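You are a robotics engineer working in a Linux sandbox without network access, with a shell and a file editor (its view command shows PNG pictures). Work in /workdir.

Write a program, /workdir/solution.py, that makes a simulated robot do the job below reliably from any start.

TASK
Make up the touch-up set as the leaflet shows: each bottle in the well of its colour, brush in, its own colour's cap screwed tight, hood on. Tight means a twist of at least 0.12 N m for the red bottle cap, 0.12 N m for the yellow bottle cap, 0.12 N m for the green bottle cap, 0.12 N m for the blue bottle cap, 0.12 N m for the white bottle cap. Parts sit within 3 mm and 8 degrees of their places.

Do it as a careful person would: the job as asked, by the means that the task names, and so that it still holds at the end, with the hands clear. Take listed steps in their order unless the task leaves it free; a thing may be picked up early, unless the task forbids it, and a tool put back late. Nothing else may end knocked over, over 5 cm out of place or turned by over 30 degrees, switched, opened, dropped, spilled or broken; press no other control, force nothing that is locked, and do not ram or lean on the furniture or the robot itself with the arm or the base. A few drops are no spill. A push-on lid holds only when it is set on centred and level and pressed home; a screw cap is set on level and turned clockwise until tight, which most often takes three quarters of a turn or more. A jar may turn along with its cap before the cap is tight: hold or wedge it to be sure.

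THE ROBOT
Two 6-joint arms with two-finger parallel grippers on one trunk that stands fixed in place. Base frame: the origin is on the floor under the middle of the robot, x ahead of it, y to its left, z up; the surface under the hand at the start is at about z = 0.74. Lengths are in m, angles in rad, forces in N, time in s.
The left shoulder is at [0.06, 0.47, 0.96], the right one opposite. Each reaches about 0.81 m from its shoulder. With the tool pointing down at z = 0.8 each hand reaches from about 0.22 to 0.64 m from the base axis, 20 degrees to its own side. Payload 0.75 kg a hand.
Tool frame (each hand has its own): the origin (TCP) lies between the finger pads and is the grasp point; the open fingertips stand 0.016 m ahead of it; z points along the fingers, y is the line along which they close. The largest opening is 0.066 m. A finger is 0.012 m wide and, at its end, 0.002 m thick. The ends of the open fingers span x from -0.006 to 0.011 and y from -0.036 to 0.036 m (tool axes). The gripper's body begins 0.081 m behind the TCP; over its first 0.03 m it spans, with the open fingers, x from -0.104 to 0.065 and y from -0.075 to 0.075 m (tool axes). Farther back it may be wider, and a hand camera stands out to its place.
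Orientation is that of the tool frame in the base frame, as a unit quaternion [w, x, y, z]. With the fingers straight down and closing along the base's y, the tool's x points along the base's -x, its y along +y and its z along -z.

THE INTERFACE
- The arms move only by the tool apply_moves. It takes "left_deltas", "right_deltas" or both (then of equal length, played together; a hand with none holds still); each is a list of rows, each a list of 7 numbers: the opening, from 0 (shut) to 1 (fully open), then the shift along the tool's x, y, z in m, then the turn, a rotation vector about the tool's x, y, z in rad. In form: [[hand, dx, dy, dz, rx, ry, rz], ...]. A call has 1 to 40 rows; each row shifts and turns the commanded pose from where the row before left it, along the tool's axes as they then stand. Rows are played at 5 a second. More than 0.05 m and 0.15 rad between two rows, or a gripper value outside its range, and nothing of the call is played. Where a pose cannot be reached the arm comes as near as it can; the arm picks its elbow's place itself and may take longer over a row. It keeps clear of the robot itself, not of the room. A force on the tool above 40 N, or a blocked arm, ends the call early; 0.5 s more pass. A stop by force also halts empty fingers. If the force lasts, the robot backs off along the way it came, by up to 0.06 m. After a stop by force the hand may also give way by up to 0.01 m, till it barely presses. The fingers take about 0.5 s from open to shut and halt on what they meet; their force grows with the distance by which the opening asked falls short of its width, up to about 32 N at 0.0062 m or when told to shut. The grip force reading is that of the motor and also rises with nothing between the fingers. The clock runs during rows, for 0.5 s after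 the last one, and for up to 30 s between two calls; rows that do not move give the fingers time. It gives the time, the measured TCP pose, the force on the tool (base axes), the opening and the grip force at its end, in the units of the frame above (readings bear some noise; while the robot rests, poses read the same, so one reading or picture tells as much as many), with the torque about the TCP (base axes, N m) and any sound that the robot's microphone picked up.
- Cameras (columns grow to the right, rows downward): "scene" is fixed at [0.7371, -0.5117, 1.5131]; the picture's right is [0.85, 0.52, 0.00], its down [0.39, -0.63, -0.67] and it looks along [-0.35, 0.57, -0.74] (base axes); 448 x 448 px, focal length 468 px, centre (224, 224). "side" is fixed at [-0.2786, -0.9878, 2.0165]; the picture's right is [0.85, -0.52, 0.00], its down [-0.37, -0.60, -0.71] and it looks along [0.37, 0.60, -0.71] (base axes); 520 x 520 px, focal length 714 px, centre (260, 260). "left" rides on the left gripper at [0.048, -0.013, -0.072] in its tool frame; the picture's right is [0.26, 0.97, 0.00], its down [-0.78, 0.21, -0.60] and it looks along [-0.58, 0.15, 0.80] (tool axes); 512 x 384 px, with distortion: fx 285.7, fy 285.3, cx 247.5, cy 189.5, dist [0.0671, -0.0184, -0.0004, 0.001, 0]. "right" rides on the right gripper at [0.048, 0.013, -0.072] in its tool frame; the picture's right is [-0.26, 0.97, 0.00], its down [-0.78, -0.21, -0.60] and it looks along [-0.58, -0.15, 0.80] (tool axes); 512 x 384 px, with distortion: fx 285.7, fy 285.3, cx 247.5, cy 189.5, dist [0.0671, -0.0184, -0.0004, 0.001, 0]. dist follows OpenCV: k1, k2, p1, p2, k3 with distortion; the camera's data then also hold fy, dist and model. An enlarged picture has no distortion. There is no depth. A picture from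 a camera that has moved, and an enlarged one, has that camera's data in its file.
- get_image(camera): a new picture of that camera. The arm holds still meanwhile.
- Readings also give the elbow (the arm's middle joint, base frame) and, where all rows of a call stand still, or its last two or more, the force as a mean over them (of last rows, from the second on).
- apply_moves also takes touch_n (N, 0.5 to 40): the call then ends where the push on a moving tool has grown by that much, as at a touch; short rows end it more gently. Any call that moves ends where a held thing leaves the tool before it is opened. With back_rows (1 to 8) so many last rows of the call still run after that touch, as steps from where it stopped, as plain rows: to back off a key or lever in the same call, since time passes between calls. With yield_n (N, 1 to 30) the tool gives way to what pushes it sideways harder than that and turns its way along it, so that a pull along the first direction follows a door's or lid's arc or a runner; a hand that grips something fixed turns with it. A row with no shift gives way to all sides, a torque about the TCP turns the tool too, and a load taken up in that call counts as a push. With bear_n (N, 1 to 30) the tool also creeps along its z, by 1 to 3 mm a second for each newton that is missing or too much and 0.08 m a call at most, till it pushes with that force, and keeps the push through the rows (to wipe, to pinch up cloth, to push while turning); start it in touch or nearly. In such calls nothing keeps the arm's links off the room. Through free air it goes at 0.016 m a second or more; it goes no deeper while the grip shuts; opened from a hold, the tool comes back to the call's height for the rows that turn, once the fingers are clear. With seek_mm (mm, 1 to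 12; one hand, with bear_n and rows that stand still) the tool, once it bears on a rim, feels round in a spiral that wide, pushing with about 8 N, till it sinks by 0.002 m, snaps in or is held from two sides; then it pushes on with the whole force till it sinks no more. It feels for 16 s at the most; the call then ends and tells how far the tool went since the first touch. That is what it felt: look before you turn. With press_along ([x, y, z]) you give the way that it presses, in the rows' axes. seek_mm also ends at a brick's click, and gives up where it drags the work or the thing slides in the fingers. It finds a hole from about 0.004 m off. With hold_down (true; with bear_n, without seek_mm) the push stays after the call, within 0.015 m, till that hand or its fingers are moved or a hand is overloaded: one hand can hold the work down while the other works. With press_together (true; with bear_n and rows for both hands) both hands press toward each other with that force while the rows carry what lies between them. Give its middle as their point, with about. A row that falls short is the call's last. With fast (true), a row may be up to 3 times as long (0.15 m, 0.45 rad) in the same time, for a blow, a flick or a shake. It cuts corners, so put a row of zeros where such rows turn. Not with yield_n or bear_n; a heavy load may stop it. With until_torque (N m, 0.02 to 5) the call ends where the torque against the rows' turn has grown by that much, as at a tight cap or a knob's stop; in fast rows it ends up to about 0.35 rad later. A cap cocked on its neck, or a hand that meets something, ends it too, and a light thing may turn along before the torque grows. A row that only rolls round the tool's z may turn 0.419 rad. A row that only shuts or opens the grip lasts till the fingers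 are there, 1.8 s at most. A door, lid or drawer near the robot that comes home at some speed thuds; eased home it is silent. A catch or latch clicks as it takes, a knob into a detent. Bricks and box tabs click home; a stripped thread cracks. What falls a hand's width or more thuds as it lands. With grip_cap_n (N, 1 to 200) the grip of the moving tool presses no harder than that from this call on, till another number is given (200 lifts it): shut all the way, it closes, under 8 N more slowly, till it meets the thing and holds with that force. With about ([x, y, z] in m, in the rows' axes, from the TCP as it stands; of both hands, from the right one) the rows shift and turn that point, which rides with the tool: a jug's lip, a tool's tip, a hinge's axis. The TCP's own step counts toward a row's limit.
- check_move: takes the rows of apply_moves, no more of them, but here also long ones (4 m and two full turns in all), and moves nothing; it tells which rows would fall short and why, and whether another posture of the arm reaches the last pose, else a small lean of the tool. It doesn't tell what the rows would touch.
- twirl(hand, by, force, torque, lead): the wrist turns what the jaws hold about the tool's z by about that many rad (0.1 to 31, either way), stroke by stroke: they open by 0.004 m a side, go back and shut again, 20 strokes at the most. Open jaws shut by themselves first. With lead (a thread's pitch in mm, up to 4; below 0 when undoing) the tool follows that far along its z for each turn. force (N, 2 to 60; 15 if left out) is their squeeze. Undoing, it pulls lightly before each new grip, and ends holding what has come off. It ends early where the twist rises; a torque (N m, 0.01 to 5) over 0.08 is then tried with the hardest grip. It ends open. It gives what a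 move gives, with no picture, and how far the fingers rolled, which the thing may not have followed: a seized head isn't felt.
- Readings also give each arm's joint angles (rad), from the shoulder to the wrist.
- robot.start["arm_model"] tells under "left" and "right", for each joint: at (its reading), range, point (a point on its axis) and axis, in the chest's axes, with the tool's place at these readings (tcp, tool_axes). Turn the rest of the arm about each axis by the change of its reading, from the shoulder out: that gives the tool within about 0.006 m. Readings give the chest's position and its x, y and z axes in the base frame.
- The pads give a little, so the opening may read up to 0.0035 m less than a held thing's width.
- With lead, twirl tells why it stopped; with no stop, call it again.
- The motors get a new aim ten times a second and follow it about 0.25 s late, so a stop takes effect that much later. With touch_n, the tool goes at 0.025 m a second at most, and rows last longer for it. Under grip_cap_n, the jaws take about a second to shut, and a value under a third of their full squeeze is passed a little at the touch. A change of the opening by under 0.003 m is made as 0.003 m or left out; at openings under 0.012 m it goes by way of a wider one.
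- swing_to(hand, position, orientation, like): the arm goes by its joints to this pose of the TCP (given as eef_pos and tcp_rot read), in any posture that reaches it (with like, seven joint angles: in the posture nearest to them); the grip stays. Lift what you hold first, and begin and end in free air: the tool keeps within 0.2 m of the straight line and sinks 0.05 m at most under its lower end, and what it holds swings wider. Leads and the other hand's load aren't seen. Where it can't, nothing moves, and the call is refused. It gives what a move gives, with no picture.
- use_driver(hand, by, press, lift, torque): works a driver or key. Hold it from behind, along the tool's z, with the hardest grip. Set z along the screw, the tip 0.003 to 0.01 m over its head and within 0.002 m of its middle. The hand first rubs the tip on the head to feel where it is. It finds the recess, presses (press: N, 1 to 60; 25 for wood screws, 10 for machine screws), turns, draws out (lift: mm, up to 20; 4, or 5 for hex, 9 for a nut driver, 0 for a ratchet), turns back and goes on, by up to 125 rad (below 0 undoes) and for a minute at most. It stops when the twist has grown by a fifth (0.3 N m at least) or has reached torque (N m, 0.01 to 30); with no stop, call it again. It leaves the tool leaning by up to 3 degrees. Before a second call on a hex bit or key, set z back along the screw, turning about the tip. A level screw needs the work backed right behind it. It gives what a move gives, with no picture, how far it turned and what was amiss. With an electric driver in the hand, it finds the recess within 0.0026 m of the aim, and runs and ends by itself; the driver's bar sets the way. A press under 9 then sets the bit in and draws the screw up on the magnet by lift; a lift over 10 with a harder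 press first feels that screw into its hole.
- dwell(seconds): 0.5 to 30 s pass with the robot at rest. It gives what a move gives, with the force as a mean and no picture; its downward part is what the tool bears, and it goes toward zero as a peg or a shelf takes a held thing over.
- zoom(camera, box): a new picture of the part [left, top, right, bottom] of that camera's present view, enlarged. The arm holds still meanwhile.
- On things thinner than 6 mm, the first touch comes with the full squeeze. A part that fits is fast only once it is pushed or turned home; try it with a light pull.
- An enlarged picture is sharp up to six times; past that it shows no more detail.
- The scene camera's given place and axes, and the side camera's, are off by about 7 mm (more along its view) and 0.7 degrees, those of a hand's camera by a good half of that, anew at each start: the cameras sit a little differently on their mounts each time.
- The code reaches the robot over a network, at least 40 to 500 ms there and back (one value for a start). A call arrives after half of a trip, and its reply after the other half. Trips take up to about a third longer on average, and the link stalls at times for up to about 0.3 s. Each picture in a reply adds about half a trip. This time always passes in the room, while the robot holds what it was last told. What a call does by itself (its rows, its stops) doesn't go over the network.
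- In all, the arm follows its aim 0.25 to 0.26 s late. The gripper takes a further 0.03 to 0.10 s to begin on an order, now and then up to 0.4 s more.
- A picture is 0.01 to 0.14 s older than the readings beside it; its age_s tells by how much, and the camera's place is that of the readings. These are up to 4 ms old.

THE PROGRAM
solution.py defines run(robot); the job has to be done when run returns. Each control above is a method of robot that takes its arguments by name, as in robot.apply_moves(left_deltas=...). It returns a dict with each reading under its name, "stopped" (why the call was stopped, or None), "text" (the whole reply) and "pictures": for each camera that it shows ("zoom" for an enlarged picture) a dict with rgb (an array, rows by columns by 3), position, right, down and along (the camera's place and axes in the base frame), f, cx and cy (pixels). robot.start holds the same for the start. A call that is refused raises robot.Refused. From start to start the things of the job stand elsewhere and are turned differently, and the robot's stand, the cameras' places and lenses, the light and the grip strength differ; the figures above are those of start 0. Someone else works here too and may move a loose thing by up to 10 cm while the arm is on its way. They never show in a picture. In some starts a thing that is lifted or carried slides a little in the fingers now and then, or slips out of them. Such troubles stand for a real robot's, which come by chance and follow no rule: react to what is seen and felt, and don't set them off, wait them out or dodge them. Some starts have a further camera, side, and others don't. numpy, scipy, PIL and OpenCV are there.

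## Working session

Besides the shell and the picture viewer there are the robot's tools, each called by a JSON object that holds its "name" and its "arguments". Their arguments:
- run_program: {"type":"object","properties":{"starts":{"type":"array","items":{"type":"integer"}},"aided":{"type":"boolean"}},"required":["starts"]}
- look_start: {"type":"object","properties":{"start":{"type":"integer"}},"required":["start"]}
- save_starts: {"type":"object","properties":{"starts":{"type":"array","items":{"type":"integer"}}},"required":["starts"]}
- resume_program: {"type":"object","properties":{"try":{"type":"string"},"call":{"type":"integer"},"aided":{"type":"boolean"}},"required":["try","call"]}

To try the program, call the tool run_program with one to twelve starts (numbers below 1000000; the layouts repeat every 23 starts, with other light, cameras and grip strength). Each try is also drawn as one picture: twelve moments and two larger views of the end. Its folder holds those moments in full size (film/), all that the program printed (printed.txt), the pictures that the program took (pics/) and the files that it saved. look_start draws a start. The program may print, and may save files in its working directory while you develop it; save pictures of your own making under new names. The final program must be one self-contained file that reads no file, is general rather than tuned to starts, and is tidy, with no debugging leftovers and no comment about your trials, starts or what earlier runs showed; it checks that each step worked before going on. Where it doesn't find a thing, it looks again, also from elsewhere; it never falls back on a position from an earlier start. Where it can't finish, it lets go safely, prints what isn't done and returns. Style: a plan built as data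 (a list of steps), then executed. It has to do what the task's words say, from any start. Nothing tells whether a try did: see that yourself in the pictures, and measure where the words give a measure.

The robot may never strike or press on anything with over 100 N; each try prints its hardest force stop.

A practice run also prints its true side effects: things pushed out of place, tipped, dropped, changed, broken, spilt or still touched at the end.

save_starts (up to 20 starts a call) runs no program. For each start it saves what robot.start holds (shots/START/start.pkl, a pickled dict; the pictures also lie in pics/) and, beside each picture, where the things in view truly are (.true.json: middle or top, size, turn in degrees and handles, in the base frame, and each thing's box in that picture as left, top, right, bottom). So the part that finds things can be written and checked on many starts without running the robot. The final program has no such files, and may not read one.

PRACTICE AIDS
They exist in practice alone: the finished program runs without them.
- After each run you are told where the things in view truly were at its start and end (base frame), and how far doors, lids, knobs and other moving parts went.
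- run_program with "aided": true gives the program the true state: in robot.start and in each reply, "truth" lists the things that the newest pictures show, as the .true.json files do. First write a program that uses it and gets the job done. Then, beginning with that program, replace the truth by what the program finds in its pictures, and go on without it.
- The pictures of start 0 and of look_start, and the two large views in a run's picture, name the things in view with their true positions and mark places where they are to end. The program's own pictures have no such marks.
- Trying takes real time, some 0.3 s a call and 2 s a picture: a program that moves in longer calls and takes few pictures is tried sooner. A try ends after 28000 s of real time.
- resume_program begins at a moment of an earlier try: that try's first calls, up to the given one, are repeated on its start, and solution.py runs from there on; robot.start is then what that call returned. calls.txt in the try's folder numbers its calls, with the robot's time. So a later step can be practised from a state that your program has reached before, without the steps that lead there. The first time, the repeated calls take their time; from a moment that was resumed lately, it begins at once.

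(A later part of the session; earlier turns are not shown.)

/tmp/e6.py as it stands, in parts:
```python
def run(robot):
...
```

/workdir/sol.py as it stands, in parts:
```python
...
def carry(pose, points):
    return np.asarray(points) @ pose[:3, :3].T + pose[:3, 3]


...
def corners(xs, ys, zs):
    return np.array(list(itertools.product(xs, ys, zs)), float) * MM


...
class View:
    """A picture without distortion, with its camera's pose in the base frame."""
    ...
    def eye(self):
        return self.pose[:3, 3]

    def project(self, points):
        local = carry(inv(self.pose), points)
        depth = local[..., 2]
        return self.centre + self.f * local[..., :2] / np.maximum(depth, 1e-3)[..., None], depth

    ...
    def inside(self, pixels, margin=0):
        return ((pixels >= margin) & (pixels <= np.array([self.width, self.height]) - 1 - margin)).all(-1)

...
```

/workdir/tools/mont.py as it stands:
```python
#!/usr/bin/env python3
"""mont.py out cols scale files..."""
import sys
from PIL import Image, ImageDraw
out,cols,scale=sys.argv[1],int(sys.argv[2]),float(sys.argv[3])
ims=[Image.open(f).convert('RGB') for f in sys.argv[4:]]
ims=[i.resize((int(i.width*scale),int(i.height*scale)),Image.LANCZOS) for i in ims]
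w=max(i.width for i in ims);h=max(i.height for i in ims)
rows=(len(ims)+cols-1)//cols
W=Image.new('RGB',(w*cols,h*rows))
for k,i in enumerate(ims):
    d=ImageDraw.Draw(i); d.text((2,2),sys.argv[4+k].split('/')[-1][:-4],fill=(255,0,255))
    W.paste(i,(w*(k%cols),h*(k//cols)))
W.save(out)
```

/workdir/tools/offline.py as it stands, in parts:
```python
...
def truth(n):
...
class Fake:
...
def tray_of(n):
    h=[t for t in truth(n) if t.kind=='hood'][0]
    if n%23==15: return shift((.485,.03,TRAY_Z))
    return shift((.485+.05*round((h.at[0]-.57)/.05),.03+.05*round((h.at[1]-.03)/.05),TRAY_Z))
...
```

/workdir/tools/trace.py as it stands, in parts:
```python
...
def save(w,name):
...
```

```bash
cd /workdir; cut -c1-190 runs/019_start18/log.txt | sed 's/cpu[0-9]*//' | head -90
```

```text
[251 398s ] plan green cap 11.7 right face0 pitch-22.5 to [0.481 0.032 0.829] checks 4
[254 406s ] pic 1 locate green cap 1.00 69 [ 3.8 -2.8 -0.9  0.2  0.1  1.3]
[256 409s ] at grip [ 0.4  0.   0.7  0.1 -0.4  0.2]
[257 410s ] take green cap width 23.9 of 26.0
[260 415s ] pic 2 load green cap 0.93 69 [-1.4  0.1  0.3 -0.1 -0.1  0. ]
[261 415s ] pic 3 tray 0.94 48
[262 417s ] lower h 22 aside [0. 0.] miss [-0.6 -1.5 -2.1] F [10.5 11.7 -1. ]
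[263 418s ] lower h 9 aside [0.2 0.6] miss [ 0.4 -1.  -3.2] F [0.6 0.6 1.8]
[264 419s ] lower h -2 aside [0.2 0.6] miss [1.  0.8 0.7] F [-2.  -5.2  4.3]
[267 423s ] pic 4 locate green cap 0.80 100 [ 1.8  1.5 -0.5 -0.2  0.2 -0.2]
[268 423s ] [('green touch-up b', [0.486, 0.031, 0.792], -90.0, 0), ('green bottle cap', [0.486, 0.031, 0.829], 149.0, 0)]
[271 432s ] pic 5 locate green cap 0.87 99 [ 0.4 -0.5 -0.8  0.2 -0.1 -0. ]
[271 432s ] strokes left 17 tilt 23
[274 439s ] stroke 120 total 120 w 24.3 T [-0.12 -0.01  0.08] F [-9.9  5.1  2.1] off [-4.  -3.9  3.2]
[278 450s ] stroke 120 total 239 w 23.9 T [-0.08 -0.1   0.09] F [-10.7   6.1   1.6] off [-3.8 -3.1 -0.7]
[282 461s ] stroke 120 total 359 w 23.9 T [-0.1  -0.1   0.11] F [-9.9  5.7 -1.2] off [-4.5 -3.5 -2.1]
[286 471s ] stroke 120 total 479 w 23.9 T [-0.21 -0.2   0.11] F [-8.7  4.3 -0.3] off [-4.2 -2.9 -1.4]
[290 481s ] stroke 120 total 599 w 23.9 T [-0.14 -0.12  0.06] F [-10.7   6.    0.7] off [-4.1 -3.1 -1. ]
[294 492s ] stroke 120 total 719 w 23.9 T [-0.22 -0.16  0.07] F [-9.1  4.9 -0.2] off [-4.1 -3.3 -0.6]
[298 502s ] STOPPED apply_moves stopped in row 11 (left hand): the torque grew by the amount asked; the commanded pose is now the measured one
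[298 502s ] stroke 72 total 791 w 23.9 T [ 0.15  0.27 -0.06] F [ 6.2 -5.8  3.3] off [-0.4 -3.3  0.6]
[303 509s ] STOPPED apply_moves stopped in row 3 (left hand): the torque grew by the amount asked; the commanded pose is now the measured one
[303 509s ] stroke 15 total 806 w 23.9 T [-0.14 -0.02 -0.05] F [-6.8  8.8 -0.7] off [ 2.7 -0.3  5.6]
[306 512s ] [('green touch-up b', [0.485, 0.03, 0.792], -90.0, 0), ('green bottle cap', [0.485, 0.03, 0.824], 81.0, 0)]
[306 512s ] plan blue cap 10.4 right face0 pitch-15.0 to [ 0.481 -0.018  0.829] checks 4
[310 520s ] pic 6 locate blue cap 0.98 62 [ 4.1 -0.2 -1.4 -0.   0.3 -1. ]
[312 523s ] at grip [ 0.3 -1.1  0.2  0.  -0.6  0.5]
[313 524s ] take blue cap width 24.3 of 26.0
[316 528s ] pic 7 load blue cap 0.91 79 [-0.4  0.1  0.   0.6 -0.1 -0.2]
[317 528s ] pic 8 tray 0.92 66
[318 530s ] lower h 22 aside [0. 0.] miss [-1.3 -0.1 -1.5] F [2.4 2.7 2.8]
[319 532s ] lower h 9 aside [0.5 0.1] miss [ 0.1 -0.9 -2.1] F [1.  1.5 1.8]
[320 533s ] lower h -2 aside [0.5 0.1] miss [0.9 0.2 0.8] F [ 5.   5.7 11.7]
[323 536s ] pic 9 locate blue cap 0.86 97 [ 0.9  0.7 -1.1 -0.1  0.2  0.4]
[324 536s ] [('blue touch-up bo', [0.485, -0.02, 0.792], -90.0, 0), ('blue bottle cap', [0.485, -0.02, 0.829], 148.0, 0)]
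[326 540s ] pic 10 locate blue cap 0.89 103 [-1.5  1.4  0.  -0.2 -0.1 -0.1]
[326 540s ] strokes right 16 tilt 30
[329 547s ] stroke 113 total 113 w 23.9 T [ 0.2  -0.15  0.12] F [-4.9 -9.1  0.9] off [ 3.7 -3.5 -0.8]
[333 559s ] stroke 113 total 226 w 23.9 T [ 0.16 -0.04  0.11] F [-5.  -9.2  1.5] off [ 1.6 -2.5 -2.4]
[337 569s ] stroke 113 total 339 w 24.3 T [ 0.19 -0.16  0.08] F [-4.2 -9.5  0. ] off [ 1.7 -3.1 -3.2]
[341 580s ] stroke 113 total 452 w 24.3 T [ 0.15 -0.04  0.07] F [ -4.4 -10.3   1.6] off [ 2.4 -3.2 -1.6]
[345 590s ] stroke 113 total 564 w 23.9 T [ 0.15 -0.07  0.09] F [-5.9 -9.   0.9] off [ 1.9 -4.1 -2.7]
[349 601s ] stroke 113 total 678 w 24.3 T [ 0.11 -0.03  0.07] F [ -4.9 -10.5   1.5] off [ 3.3 -3.9 -1.6]
[353 612s ] stroke 113 total 791 w 24.3 T [ 0.18 -0.05  0.15] F [-3.4 -9.2  0.3] off [ 1.8 -3.7 -1.3]
[357 620s ] STOPPED apply_moves stopped in row 3 (right hand): the torque grew by the amount asked; the commanded pose is now the measured one
[357 620s ] stroke 7 total 798 w 23.9 T [-0.01 -0.14 -0.06] F [-9.8 -7.7  0.4] off [ 0.1 -0.8  5.9]
[362 626s ] STOPPED apply_moves stopped in row 4 (right hand): the torque grew by the amount asked; the commanded pose is now the measured one
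[362 626s ] stroke 13 total 811 w 23.9 T [-0.01 -0.17 -0.08] F [-9.6 -7.5 -0.9] off [-0.5  2.7  7.9]
[365 628s ] [('blue touch-up bo', [0.484, -0.02, 0.792], -91.0, 0), ('blue bottle cap', [0.484, -0.02, 0.824], 82.0, 0)]
[365 628s ] plan yellow cap 13.1 right face0 pitch-37.5 to [0.482 0.082 0.829] checks 4
[368 632s ] pic 11 locate yellow cap 0.99 70 [ 3.4  1.4 -0.8 -0.2  0.   1.9]
[370 635s ] at grip [-2.  -0.9  0.1  0.1  0.4 -0.1]
[371 636s ] take yellow cap width 24.3 of 26.0
[374 641s ] pic 12 load yellow cap 0.89 87 [ 1.4  0.1 -1.5 -0.1  0.1  0.1]
[375 641s ] pic 13 tray 0.00 0
[376 643s ] lower h 22 aside [0. 0.] miss [-0.8 -2.9 -4.1] F [-1.6 -0.6  2.2]
[377 645s ] lower h 9 aside [0.3 1.1] miss [1.1 1.4 0.3] F [-6.8 -7.9  1.7]
[378 646s ] lower h -2 aside [0.3 1.1] miss [1.9 3.  5.1] F [-3.1 -3.3  8.3]
[379 647s ] lower h 17 aside [0.3 1.1] miss [2.7 2.6 4.7] F [ 1.3  1.8 -4.3]
[380 647s ] pic 14 load yellow cap 0.93 92 [ 0.2  0.  -0.6  0.2  7.3 -0.1]
[381 649s ] lower h 10 aside [0.3 1.1] miss [0.3 3.1 4.3] F [ 8.2  8.5 -1.3]
[382 650s ] lower h -2 aside [ 0.2 -0.1] miss [1.3 2.1 6.3] F [1.2 1.4 9.3]
[383 652s ] lower h 17 aside [ 0.2 -0.1] miss [-0.1 -0.8  0.4] F [-0.5  1.5 -2.7]
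[384 652s ] pic 15 load yellow cap 0.92 133 [-0.  -0.  -0.   0.2  2.6 -0.2]
[385 653s ] lower h 10 aside [ 1.7 -0.1] miss [-0.1 -0.2 -0.3] F [ 7.5  8.9 -2.8]
[386 654s ] lower h -2 aside [ 2.3 -0. ] miss [2.4 2.6 3.9] F [-8.7 -8.4  5.9]
[387 656s ] lower h -1 aside [ 2.3 -0. ] miss [3.1 1.5 0.8] F [ 7.2  9.6 -2.1]
[390 658s ] pic 16 locate yellow cap 0.98 109 [ 0.7 -0.2 -0.1 -0.2  0.  -0.4]
[391 658s ] [('yellow touch-up ', [0.486, 0.079, 0.792], -90.0, 0), ('yellow bottle ca', [0.486, 0.079, 0.829], -123.0, 0)]
[394 667s ] pic 17 locate yellow cap 0.69 89 [-0.4 -1.2 -1.4  0.2 -0.  -0. ]
[394 667s ] strokes left 28 tilt 0
[397 679s ] stroke 202 total 202 w 23.9 T [0.07 0.23 0.01] F [  8.8 -10.3  -1.8] off [-2.1 -0.7 -2.5]
[401 694s ] stroke 202 total 404 w 24.3 T [0.14 0.21 0.05] F [ 7.7 -9.3  0.7] off [-0.6 -0.8  1. ]
[405 709s ] stroke 202 total 606 w 24.3 T [0.14 0.23 0.05] F [ 7.9 -7.8  0.7] off [-0.2 -0.9  0.2]
[409 724s ] STOPPED apply_moves stopped in row 26 (left hand): the torque grew by the amount asked; the commanded pose is now the measured one
[409 724s ] stroke 180 total 786 w 23.9 T [-0.07 -0.03  0.  ] F [ 0.7 -0.2 -0.3] off [-2.7 -1.2 -0.7]
[414 734s ] STOPPED apply_moves stopped in row 3 (left hand): the torque grew by the amount asked; the commanded pose is now the measured one
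[414 734s ] stroke 6 total 792 w 23.9 T [ 0.04  0.12 -0.03] F [ 6.8 -5.5  0.3] off [-2. -1.  1.]
[417 737s ] [('yellow touch-up ', [0.486, 0.08, 0.792], -90.0, 0), ('yellow bottle ca', [0.486, 0.08, 0.824], 168.0, 0)]
[417 737s ] plan white cap 10.1 right face0 pitch-7.5 to [ 0.48  -0.068  0.829] checks 4
[421 744s ] pic 18 locate white cap 0.99 67 [ 3.8 -1.3 -0.7  0.1 -0.  -0.3]
[423 747s ] at grip [ 0.1  0.5  1.6 -0.1 -0.4  0.2]
[424 748s ] take white cap width 23.9 of 26.0
[427 752s ] pic 19 load white cap 0.71 73 [-0.2  0.1  0.5  0.2  0.4 -0. ]
[428 752s ] pic 20 tray 0.88 79
[429 754s ] lower h 22 aside [0. 0.] miss [-0.3 -0.2 -2.5] F [-0.1  0.   1.3]
[430 756s ] lower h 9 aside [0.1 0.1] miss [ 1.2 -0.9 -2.5] F [1.3 0.1 2.4]
[431 757s ] lower h -2 aside [0.1 0.1] miss [ 1.5 -0.9  0.9] F [-2.7 -2.5  4.6]
[434 760s ] pic 21 locate white cap 0.84 94 [ 2.2 -0.1 -0.5  0.1 -0.  -0. ]
[435 760s ] [('white touch-up b', [0.485, -0.071, 0.792], -90.0, 0), ('white bottle cap', [0.485, -0.071, 0.829], -150.0, 0)]
```

```bash
cd /workdir
cut -c1-170 runs/019_start18/log.txt | sed 's/cpu[0-9]*//' | sed -n '/SAVED caps/,$p'; ls runs/019_start18/tr | tail -5; python3 tools/mont.py view/a.png 3 .9 $(ls runs/019_start18/tr/* | tail -4) runs/019_start18/tr/001{2,4}.jpg
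```

```text
[511 952s ] SAVED caps
[511 952s ] plan hood 13.2 left face0 pitch-37.5 to [0.481 0.032 0.811] checks 4
[514 957s ] pic 28 locate hood 0.74 124 [ 2.8 -0.4 -0.4 -0.   0.   0.4]
[516 960s ] at grip [ 0.1  0.  -0.6  0.   0.1  0.1]
[517 962s ] take hood width 49.4 of 50.0
[520 965s ] pic 29 load hood 0.64 141 [ 1.1  0.2 -1.  -0.1  1.2  0.1]
[521 965s ] pic 30 tray 0.00 0
[522 967s ] lower h 81 aside [0. 0.] miss [-4.1 -0.1 -2.8] F [ 1.2 -1.4  0.8]
[523 968s ] lower h 68 aside [1.7 0. ] miss [-0.5  2.2 -4. ] F [ 0.4 -0.6  0.2]
[524 970s ] lower h 25 aside [1.7 0. ] miss [ 0.3  1.3 -3.5] F [-0.5 -1.   1.1]
[525 971s ] lower h 12 aside [ 1.6 -0.5] miss [3.4 0.3 7.9] F [-1.5  2.2  8.5]
[526 973s ] lower h 32 aside [ 1.6 -0.5] miss [ 2.7 -0.2 -2.9] F [ 2.4 -2.7 -6.6]
[527 973s ] pic 31 load hood 0.64 142 [ 0.5  0.1 -0.7 -0.1  1.1 -0. ]
[528 974s ] lower h 12 aside [ 1.6 -0.5] miss [ 4.1 -1.9  7. ] F [ 2.1 -2.5 10.7]
[529 976s ] lower h 32 aside [ 1.6 -0.5] miss [ 0.2 -1.9 -1.4] F [-0.3  0.5 -4.7]
[530 976s ] pic 32 load hood 0.63 141 [ 0.4  0.1 -0.6 -0.1  1.   0.1]
[531 977s ] lower h 25 aside [ 3.1 -0.5] miss [ 1.5 -2.   3.9] F [ 6.9 -9.5 -3.9]
[532 978s ] lower h 12 aside [3.  0.3] miss [ 2.7 -1.2  6.3] F [-2.1 -2.4  6.6]
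[533 980s ] lower h 32 aside [3.  0.3] miss [ 1.2 -1.  -1.2] F [ 0.6  0.3 -6. ]
[534 980s ] pic 33 load hood 0.51 142 [ 2.6  0.3  0.9 -0.3  1.   0.4]
[535 982s ] lower h 12 aside [0.  0.3] miss [-0.1 -0.6  3.5] F [ 1.7 -5.2  6.9]
[536 983s ] lower h -1 aside [0.  0.3] miss [ 0.9 -3.1 12.4] F [-2.8 -2.3 11.4]
[539 987s ] pic 34 locate hood 0.84 125 [1.5 0.7 1.  0.  0.1 0.2]
0030.jpg
0031.jpg
0032.jpg
0033.jpg
0034.jpg
```

View /workdir/view/a.png

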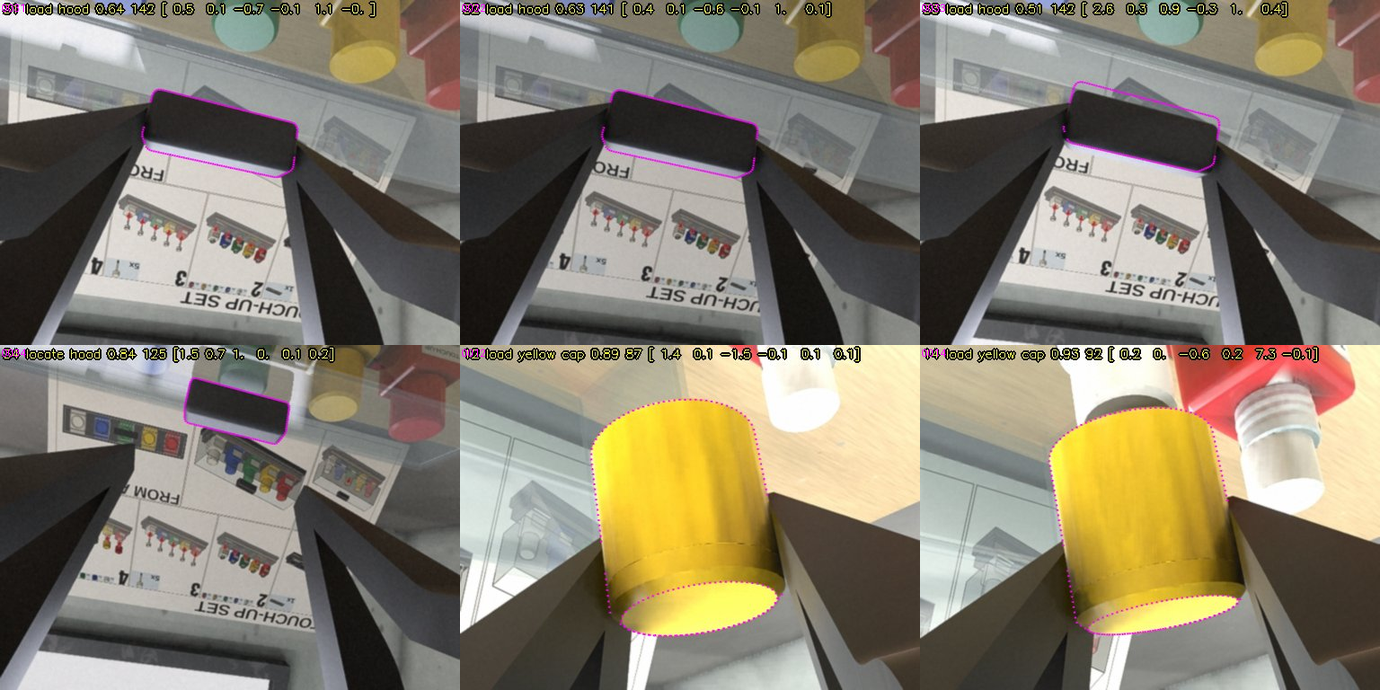

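```bash
cd /workdir; ls runs/019_start18/film; python3 -c "
from PIL import Image
im=Image.open('runs/019_start18/film.png'); print(im.size); w,h=im.size; im.crop((0,int(h*.5),w,h)).save('view/a.png')"
```

```text
00_398s.png
01_423s.png
02_476s.png
03_512s.png
04_565s.png
05_627s.png
06_694s.png
07_737s.png
08_801s.png
09_847s.png
10_923s.png
11_991s.png
(1280, 1000)
```

View /workdir/view/a.png

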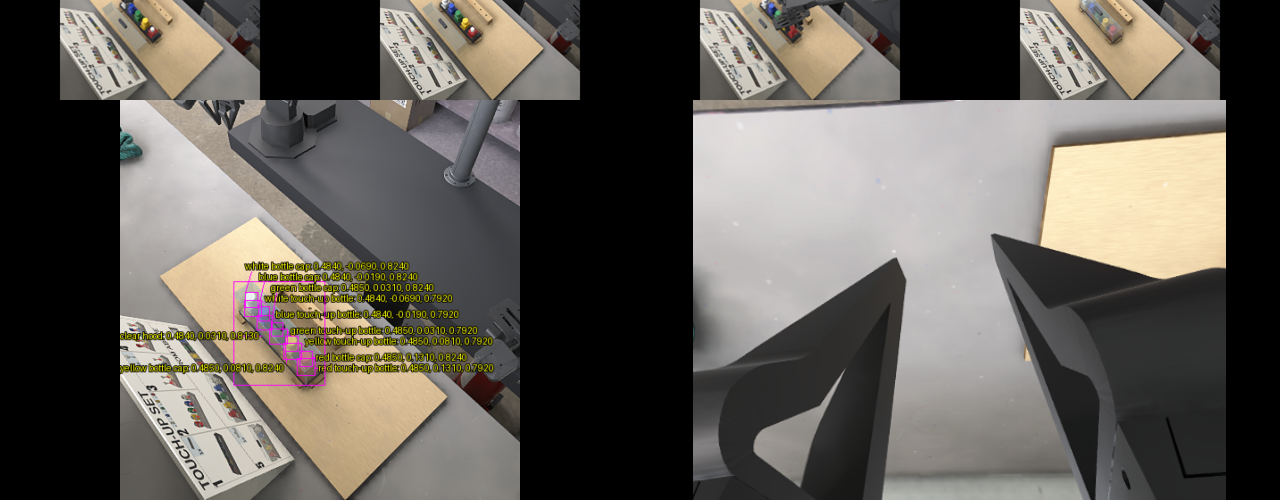

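```bash
cd /workdir; cat > /tmp/s1.py <<'E'
import sys; sys.path.insert(0,'/workdir/tools')
from offline import *
P=[]
for n in range(23):
    T=truth(n); tr=tray_of(n); print(n,len(T),end='; ')
    P+=[t.at-tr[:3,3] for t in T]
P=np.array(P); print('\n',P.min(0),P.max(0),np.percentile(P[:,1],[1,5,95,99]))
for n in range(40):
    s=Fake(n).start; v=View(s['pictures']['scene']); tr=tray_of(n)
    g=carry(tr,corners(np.linspace(-210,130,8),np.linspace(-420,420,15),(-20,)))
    print(n,v.eye.round(2),round(v.f),'%.2f'%v.inside(v.project(g)[0]).mean(),'S' if 'side' in s['pictures'] else '-',end=' | ' if n%3<2 else '\n')
E
python3 /tmp/s1.py; python3 tools/mont.py view/a.png 5 .72 $(for n in 1 4 7 9 12 15 20 26 28 31 33 34 36 38 39; do ls shots/$n/pics/*scene.png | head -1; done)
```

```text
0 16; 1 16; 2 16; 3 16; 4 16; 5 16; 6 16; 7 16; 8 16; 9 16; 10 16; 11 16; 12 16; 13 16; 14 16; 15 16; 16 16; 17 16; 18 16; 19 16; 20 16; 21 16; 22 16; 
 [-0.218 -0.393 -0.034] [0.152 0.451 0.019] [-0.39  -0.344  0.338  0.414]
0 [ 0.74 -0.51  1.51] 468 0.97 S | 1 [ 0.23 -0.66  1.43] 513 0.97 S | 2 [ 0.65 -0.87  1.76] 611 1.00 S
3 [ 0.76 -0.43  1.49] 442 0.99 S | 4 [0.81 0.44 1.58] 483 0.90 S | 5 [ 0.71 -0.56  1.42] 462 0.99 S
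6 [-0.   -0.33  1.58] 390 1.00 S | 7 [ 0.33 -0.69  1.33] 512 0.93 S | 8 [ 0.79 -0.52  1.47] 404 0.99 S
9 [-0.08 -0.75  2.28] 615 1.00 S | 10 [ 0.86 -0.11  1.57] 449 0.97 S | 11 [-0.18 -0.61  1.84] 590 1.00 S
12 [ 0.16 -0.73  1.38] 503 1.00 S | 13 [ 0.76 -0.53  1.47] 379 1.00 S | 14 [0.77 0.32 1.6 ] 434 0.97 S
15 [ 0.1  -0.59  1.93] 592 0.97 S | 16 [ 0.16 -0.9   1.69] 615 1.00 S | 17 [ 0.19 -0.67  1.37] 590 0.93 S
18 [0.7  0.41 1.65] 462 0.97 S | 19 [ 0.9  -0.01  1.65] 443 1.00 S | 20 [0.87 0.49 1.5 ] 406 1.00 S
21 [ 0.2  -0.69  1.42] 491 0.99 S | 22 [ 0.84 -0.6   1.37] 401 1.00 S | 23 [ 0.87 -0.37  1.53] 454 0.99 S
24 [ 0.22 -0.69  1.39] 604 0.93 S | 25 [ 0.89 -0.91  1.59] 594 1.00 S | 26 [ 0.61 -0.58  1.41] 504 0.98 S
27 [ 0.73 -0.31  1.65] 458 1.00 S | 28 [ 0.27 -0.42  1.62] 434 1.00 S | 29 [0.25 0.51 1.62] 481 0.99 S
30 [ 0.82 -0.4   1.51] 445 0.97 S | 31 [-0.18 -0.49  1.39] 380 0.99 S | 32 [0.8  0.47 1.63] 456 0.98 S
33 [0.89 0.32 1.5 ] 449 0.98 S | 34 [-0.19 -0.59  1.86] 590 1.00 S | 35 [ 0.19 -0.71  1.42] 488 1.00 S
36 [ 0.78 -0.44  1.54] 372 1.00 S | 37 [ 0.22 -0.74  1.36] 509 0.99 S | 38 [ 0.16 -0.42  1.63] 416 0.98 S
39 [ 0.67 -0.42  1.61] 426 0.98 S | 
```

View /workdir/view/a.png

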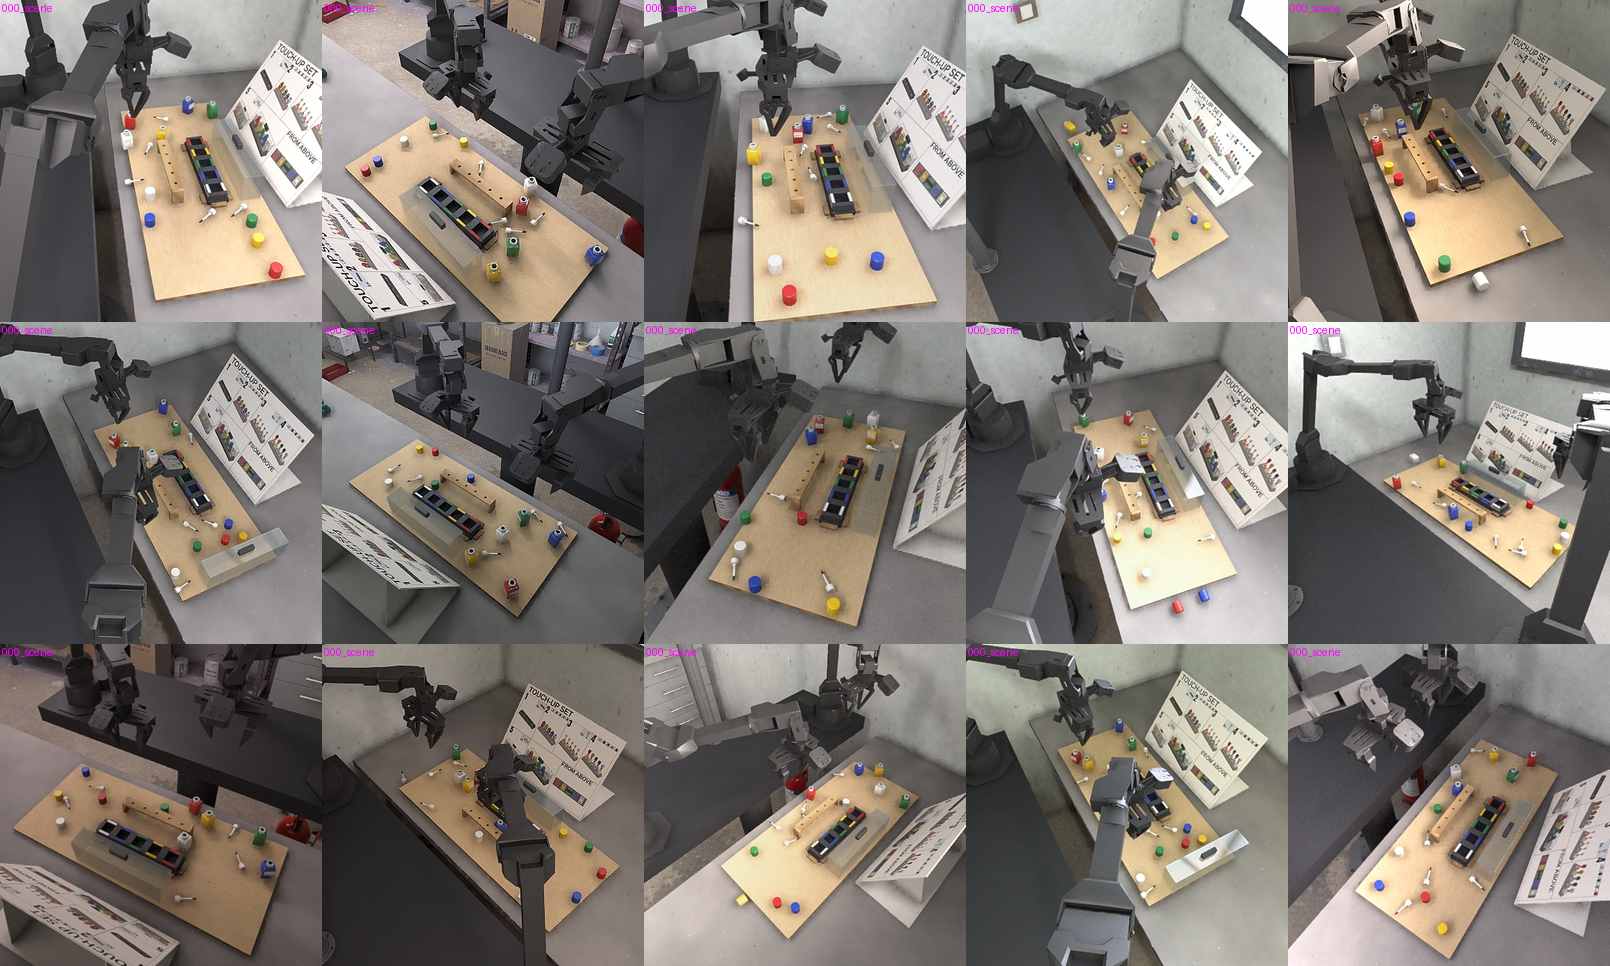

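```bash
cd /workdir; ls; wc -l src/*.py tools/*.py
```

```text
__pycache__
pics
runs
shots
sol.py
solution.py
src
start0
tools
view
   18 src/00_head.py
  128 src/10_geometry.py
   96 src/20_shapes.py
  215 src/30_vision.py
  185 src/40_arm.py
   66 src/50_calibration.py
  202 src/60_world.py
  162 src/70_plan.py
  101 src/80_hands.py
  124 src/90_job.py
   28 tools/dev.py
   26 tools/dims.py
   55 tools/meas.py
   14 tools/mont.py
   28 tools/offline.py
   66 tools/shapefit.py
   86 tools/trace.py
   15 tools/truth.py
   31 tools/viz.py
 1646 total
```

```bash
cd /workdir; cat src/00_head.py src/10_geometry.py src/20_shapes.py
```

```text
"""Make up the touch-up set: bottles into their wells, brushes in, caps screwed on, hood on."""
import itertools
from dataclasses import dataclass, field

import cv2
import numpy as np
from scipy.optimize import least_squares
from scipy.spatial import ConvexHull
from scipy.spatial.transform import Rotation

MM = 0.001
DEG = np.pi / 180
X, Y, Z = np.eye(3)
DOWN = np.diag([-1.0, 1, -1])


def TRACE(*args):
    pass
# ---------------------------------------------------------------- poses

def frame(rot=np.eye(3), at=(0, 0, 0)):
    pose = np.eye(4)
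    pose[:3, :3], pose[:3, 3] = rot, at
    return pose


def inv(pose):
    rot = pose[:3, :3].T
    return frame(rot, -rot @ pose[:3, 3])


def carry(pose, points):
    return np.asarray(points) @ pose[:3, :3].T + pose[:3, 3]


def turn(vector):
    return cv2.Rodrigues(np.array(vector, float))[0]


def turn_of(rot):
    return Rotation.from_matrix(rot).as_rotvec()


def shift(by):
    return frame(at=by)


def spin(vector, about=(0, 0, 0)):
    rot = turn(vector)
    return frame(rot, about - rot @ about)


def nudged(pose, delta):
    """The pose shifted by delta[:3] and turned about its own origin by delta[3:], in the outer axes."""
    return frame(turn(delta[3:]) @ pose[:3, :3], pose[:3, 3] + delta[:3])


def gap(a, b):
    """The delta that nudges pose a to pose b."""
    return np.r_[b[:3, 3] - a[:3, 3], turn_of(b[:3, :3] @ a[:3, :3].T)]


def unit(v):
    return np.asarray(v, float) / (np.linalg.norm(v) + 1e-12)


def length(v):
    return float(np.linalg.norm(v))


def swing(a, b):
    """The shortest turn that takes direction a to direction b."""
    axis = np.cross(a, b)
    return unit(axis) * np.arctan2(length(axis), np.dot(a, b))


def wrap(angle):
    return (angle + np.pi) % (2 * np.pi) - np.pi


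def heading(v):
    return float(np.arctan2(v[1], v[0]))


def level(angle):
    return np.array([np.cos(angle), np.sin(angle), 0.0])


# ---------------------------------------------------------------- convex pieces

class Piece:
    """A convex solid, or a flat mark that faces one way. `look` names how it stands out in a picture."""

    def __init__(self, points, look=None, facing=None, coarse=None):
        self.points, self.look, self.facing = np.array(points, float), look, facing
        self.middle = self.points.mean(0)
        self.radius = np.linalg.norm(self.points - self.middle, axis=1).max()
        self.box = np.array(list(itertools.product(*zip(self.points.min(0), self.points.max(0)))))
        self.planes = None
        if facing is None:
            hull = ConvexHull(self.points if coarse is None else coarse)
            self.planes = np.unique(hull.equations.round(6), axis=0)

    def distance(self, points):
        """Distance of points from the solid, negative inside; a little short beside its edges."""
        return (points @ self.planes[:, :3].T + self.planes[:, 3]).max(-1)

    def hides(self, points, eye, grow):
        """Whether the solid, grown by `grow`, lies between each point and the eye."""
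        start = points @ self.planes[:, :3].T + self.planes[:, 3] - grow
        slope = (eye - points) @ self.planes[:, :3].T
        cross = -start / np.where(abs(slope) < 1e-12, 1e-12, slope)
        enter = np.where(slope < 0, cross, 0).max(1)
        leave = np.where(slope >= 0, cross, 1).min(1)
        return enter < leave


def ring(radius, z, sides=40):
    a = np.arange(sides) * 2 * np.pi / sides
    return np.c_[radius * np.cos(a), radius * np.sin(a), np.full(sides, z)] * MM


def lathe(profile, look):
    """A round solid about z from (radius, z) pairs in mm."""
    return Piece(np.vstack([ring(r, z) for r, z in profile]), look,
                 coarse=np.vstack([ring(r, z, 12) for r, z in profile]))


def disc(radius, z, look, facing=Z):
    return Piece(ring(radius, z), look, facing)


def corners(xs, ys, zs):
    return np.array(list(itertools.product(xs, ys, zs)), float) * MM


def block(xs, ys, zs, look=None):
    return Piece(corners(xs, ys, zs), look)


def rounded(xs, ys, zs, radius):
    """Points on a box (mm) with rounded edges."""
    ways = np.array([unit(w) for w in itertools.product((0, 0.45, 1), repeat=3) if max(w) == 1])
    signs = corners((-1, 1), (-1, 1), (-1, 1)) / MM
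    inner = corners(xs, ys, zs) - signs * radius * MM
    return (inner[:, None] + signs[:, None] * ways * radius * MM).reshape(-1, 3)
# ---------------------------------------------------------------- the things, in mm, each about its own middle

COLOURS = ('white', 'blue', 'green', 'yellow', 'red')
TABLE_Z, BOARD_Z, TRAY_Z = 0.740, 0.752, 0.782
WELL_PITCH = 50


def bottle_shape(colour):
    return [Piece(rounded((-15, 15), (-15, 15), (-28.5, 18.5), 3), colour, coarse=corners((-15, 15), (-15, 15), (-28.5, 18))),
            lathe([(8.9, 18.5), (8.9, 28.5)], 'pale'),
            disc(5.6, 28.5, 'dark')]


def cap_shape(colour):
    return [lathe([(13, -13.5), (13, 12), (11.5, 13.5)], colour),
            disc(11.5, 13.5, 'edge'),
            disc(10.5, -13.5, 'dark', -Z)]


def brush_shape(_):
    return [lathe([(8, 15), (8, 26), (7, 27)], 'white'),
            lathe([(2, 8), (4, 12), (4, 15)], 'white'),
            lathe([(2, -15.6), (2, 8)], 'white'),
            lathe([(1, -26.7), (2.4, -22.5), (2.4, -15.6)], 'dark')]


def tray_shape():
    """The origin lies in the middle of the top, the wells along y."""
    pieces = [block((-23.8, 23.8), (-125.7, 125.7), (-20, -0.4), 'dark'), block((-27.7, 27.7), (-129.5, 129.5), (-29.2, -20), 'dark')]
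    for k, colour in enumerate(COLOURS):
        y, look = (k - 2) * WELL_PITCH, 'bright' if colour == 'white' else colour
        pieces += [Piece(corners((side * 16.2, side * 23.3), (y - 15.1, y + 15.1), (0,)), look, Z) for side in (1, -1)]
        pieces.append(Piece(corners((-24.2,), (y - 21, y + 21), (-13.1, -3)), look, -X))
    return pieces


def bench_shape():
    """What is fixed round the tray, in the tray's frame: board, cleats, rack, leaflet and table."""
    pieces = [block((-199, 120), (-360, 360), (-42, -30)), block((-115, -85), (-100, 100), (5.7, 13.7))]
    for side in (1, -1):
        pieces += [block((-115, -85), (side * 100, side * 110), (-30, 13.7)), block((-20, 20), (side * 131, side * 143), (-30, -21))]
        pieces += [block((end * 29, end * 41), (side * 95, side * 125), (-30, -21)) for end in (1, -1)]
    pieces += [Piece(ring(4.3, 13.75, 16) + np.array([-100, k * 40, 0]) * MM, 'dark', Z) for k in range(-2, 3)]
    pieces.append(Piece(np.vstack([corners((150, 400), (-250, 230), (-42,)), corners((290, 400), (-250, 230), (240,))])))
    return pieces + [block((-235, 600), (-900, 620), (-80, -42))]


def finger_shape(opening):
    """Both fingers in the tool frame, `opening` m apart."""
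    wedge = np.vstack([corners((-1.9, 8.1), (0, 1.7), (16,)), corners((-21.2, 18.8), (25.7,), (-38,)),
                       corners((-25.5, 21.2), (6.5, 26.1), (-50,))])
    bulge = np.vstack([ring(9.55, y, 16)[:, [0, 2, 1]] + np.array([x, 0, z]) * MM
                       for x, z in ((-16.4, -51.3), (17.65, -49.5)) for y in (6.6, 26.1)])
    foot = corners((-19, 21), (6, 26), (-81, -58))
    return [Piece((points + Y * opening / 2) * (1, side, 1), look)
            for side in (1, -1) for points, look in ((wedge, 'dark'), (bulge, 'dark'), (foot, None))]


def hood_shape(_):
    """The long side lies along y."""
    return [Piece(rounded((-7, 7), (-25, 25), (31.5, 49.5), 2.5), 'dark', coarse=corners((-7, 7), (-25, 25), (31.5, 49.5))),
            block((-28, 28), (-130, 130), (-49.5, 31.5))]


def gripper_balls(opening, mount):
    """Points and balls that outline the gripper in the tool frame: rows of x, y, z and radius."""
    balls = []
    for z in (16, 11, 6, 0, -7, -15, -24, -34, -44, -54, -61):
        low, high = np.interp(z, (-61, -52, 16), (-21, -26, -1.9)), np.interp(z, (-61, -50, -38, 16), (22, 27, 20, 8.1))
        inner, outer = np.interp(z, (-50, 16), (6.5, 0)), np.interp(z, (-38, 16), (26, 1.7))
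        xs, ys = np.linspace(low, high, 3 if z > -10 else 4), np.linspace(inner, outer, 2 if z > -10 else 3)
        rim = [(x, y) for x in xs for y in ys if x in xs[[0, -1]] or y in ys[[0, -1]]]
        balls += [(x, way * (y + opening / MM / 2), z, 0) for x, y in rim for way in (1, -1)]
    balls += [(x, y, -87, 12) for x in (-10, 10) for y in np.linspace(-67, 67, 7)]
    balls += [(x, y, z, 11) for x, z in ((-95, -107), (-99, -120), (-82, -112), (-68, -119), (-73, -131)) for y in (-12, 12)]
    balls += [(*carry(mount, -0.008 * Z) / MM, 14), (32, mount[1, 3] / MM, -90, 12), (-44, 0, -126, 16)]
    balls += [(0, 0, z, 36) for z in (-125, -160, -200)]
    return np.array(balls) * MM


def skin(shape):
    """Points all over a shape's solids."""
    points = []
    for piece in shape:
        if piece.planes is not None:
            low, high = piece.box[0], piece.box[-1]
            counts = np.clip((high - low) / 0.008, 1, 12).astype(int) + 2
            grid = np.array(list(itertools.product(*map(np.linspace, low, high, counts))))
            ways = grid[((grid == low) | (grid == high)).any(1)] - piece.middle
            slopes = ways @ piece.planes[:, :3].T / -(piece.planes[:, :3] @ piece.middle + piece.planes[:, 3])
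            points.append(piece.middle + ways / slopes.max(1, keepdims=True))
    return np.vstack(points)


SHAPES = {'bottle': bottle_shape, 'brush': brush_shape, 'cap': cap_shape, 'hood': hood_shape}
SKINS = {kind: skin(shape('white')) for kind, shape in SHAPES.items()}
```

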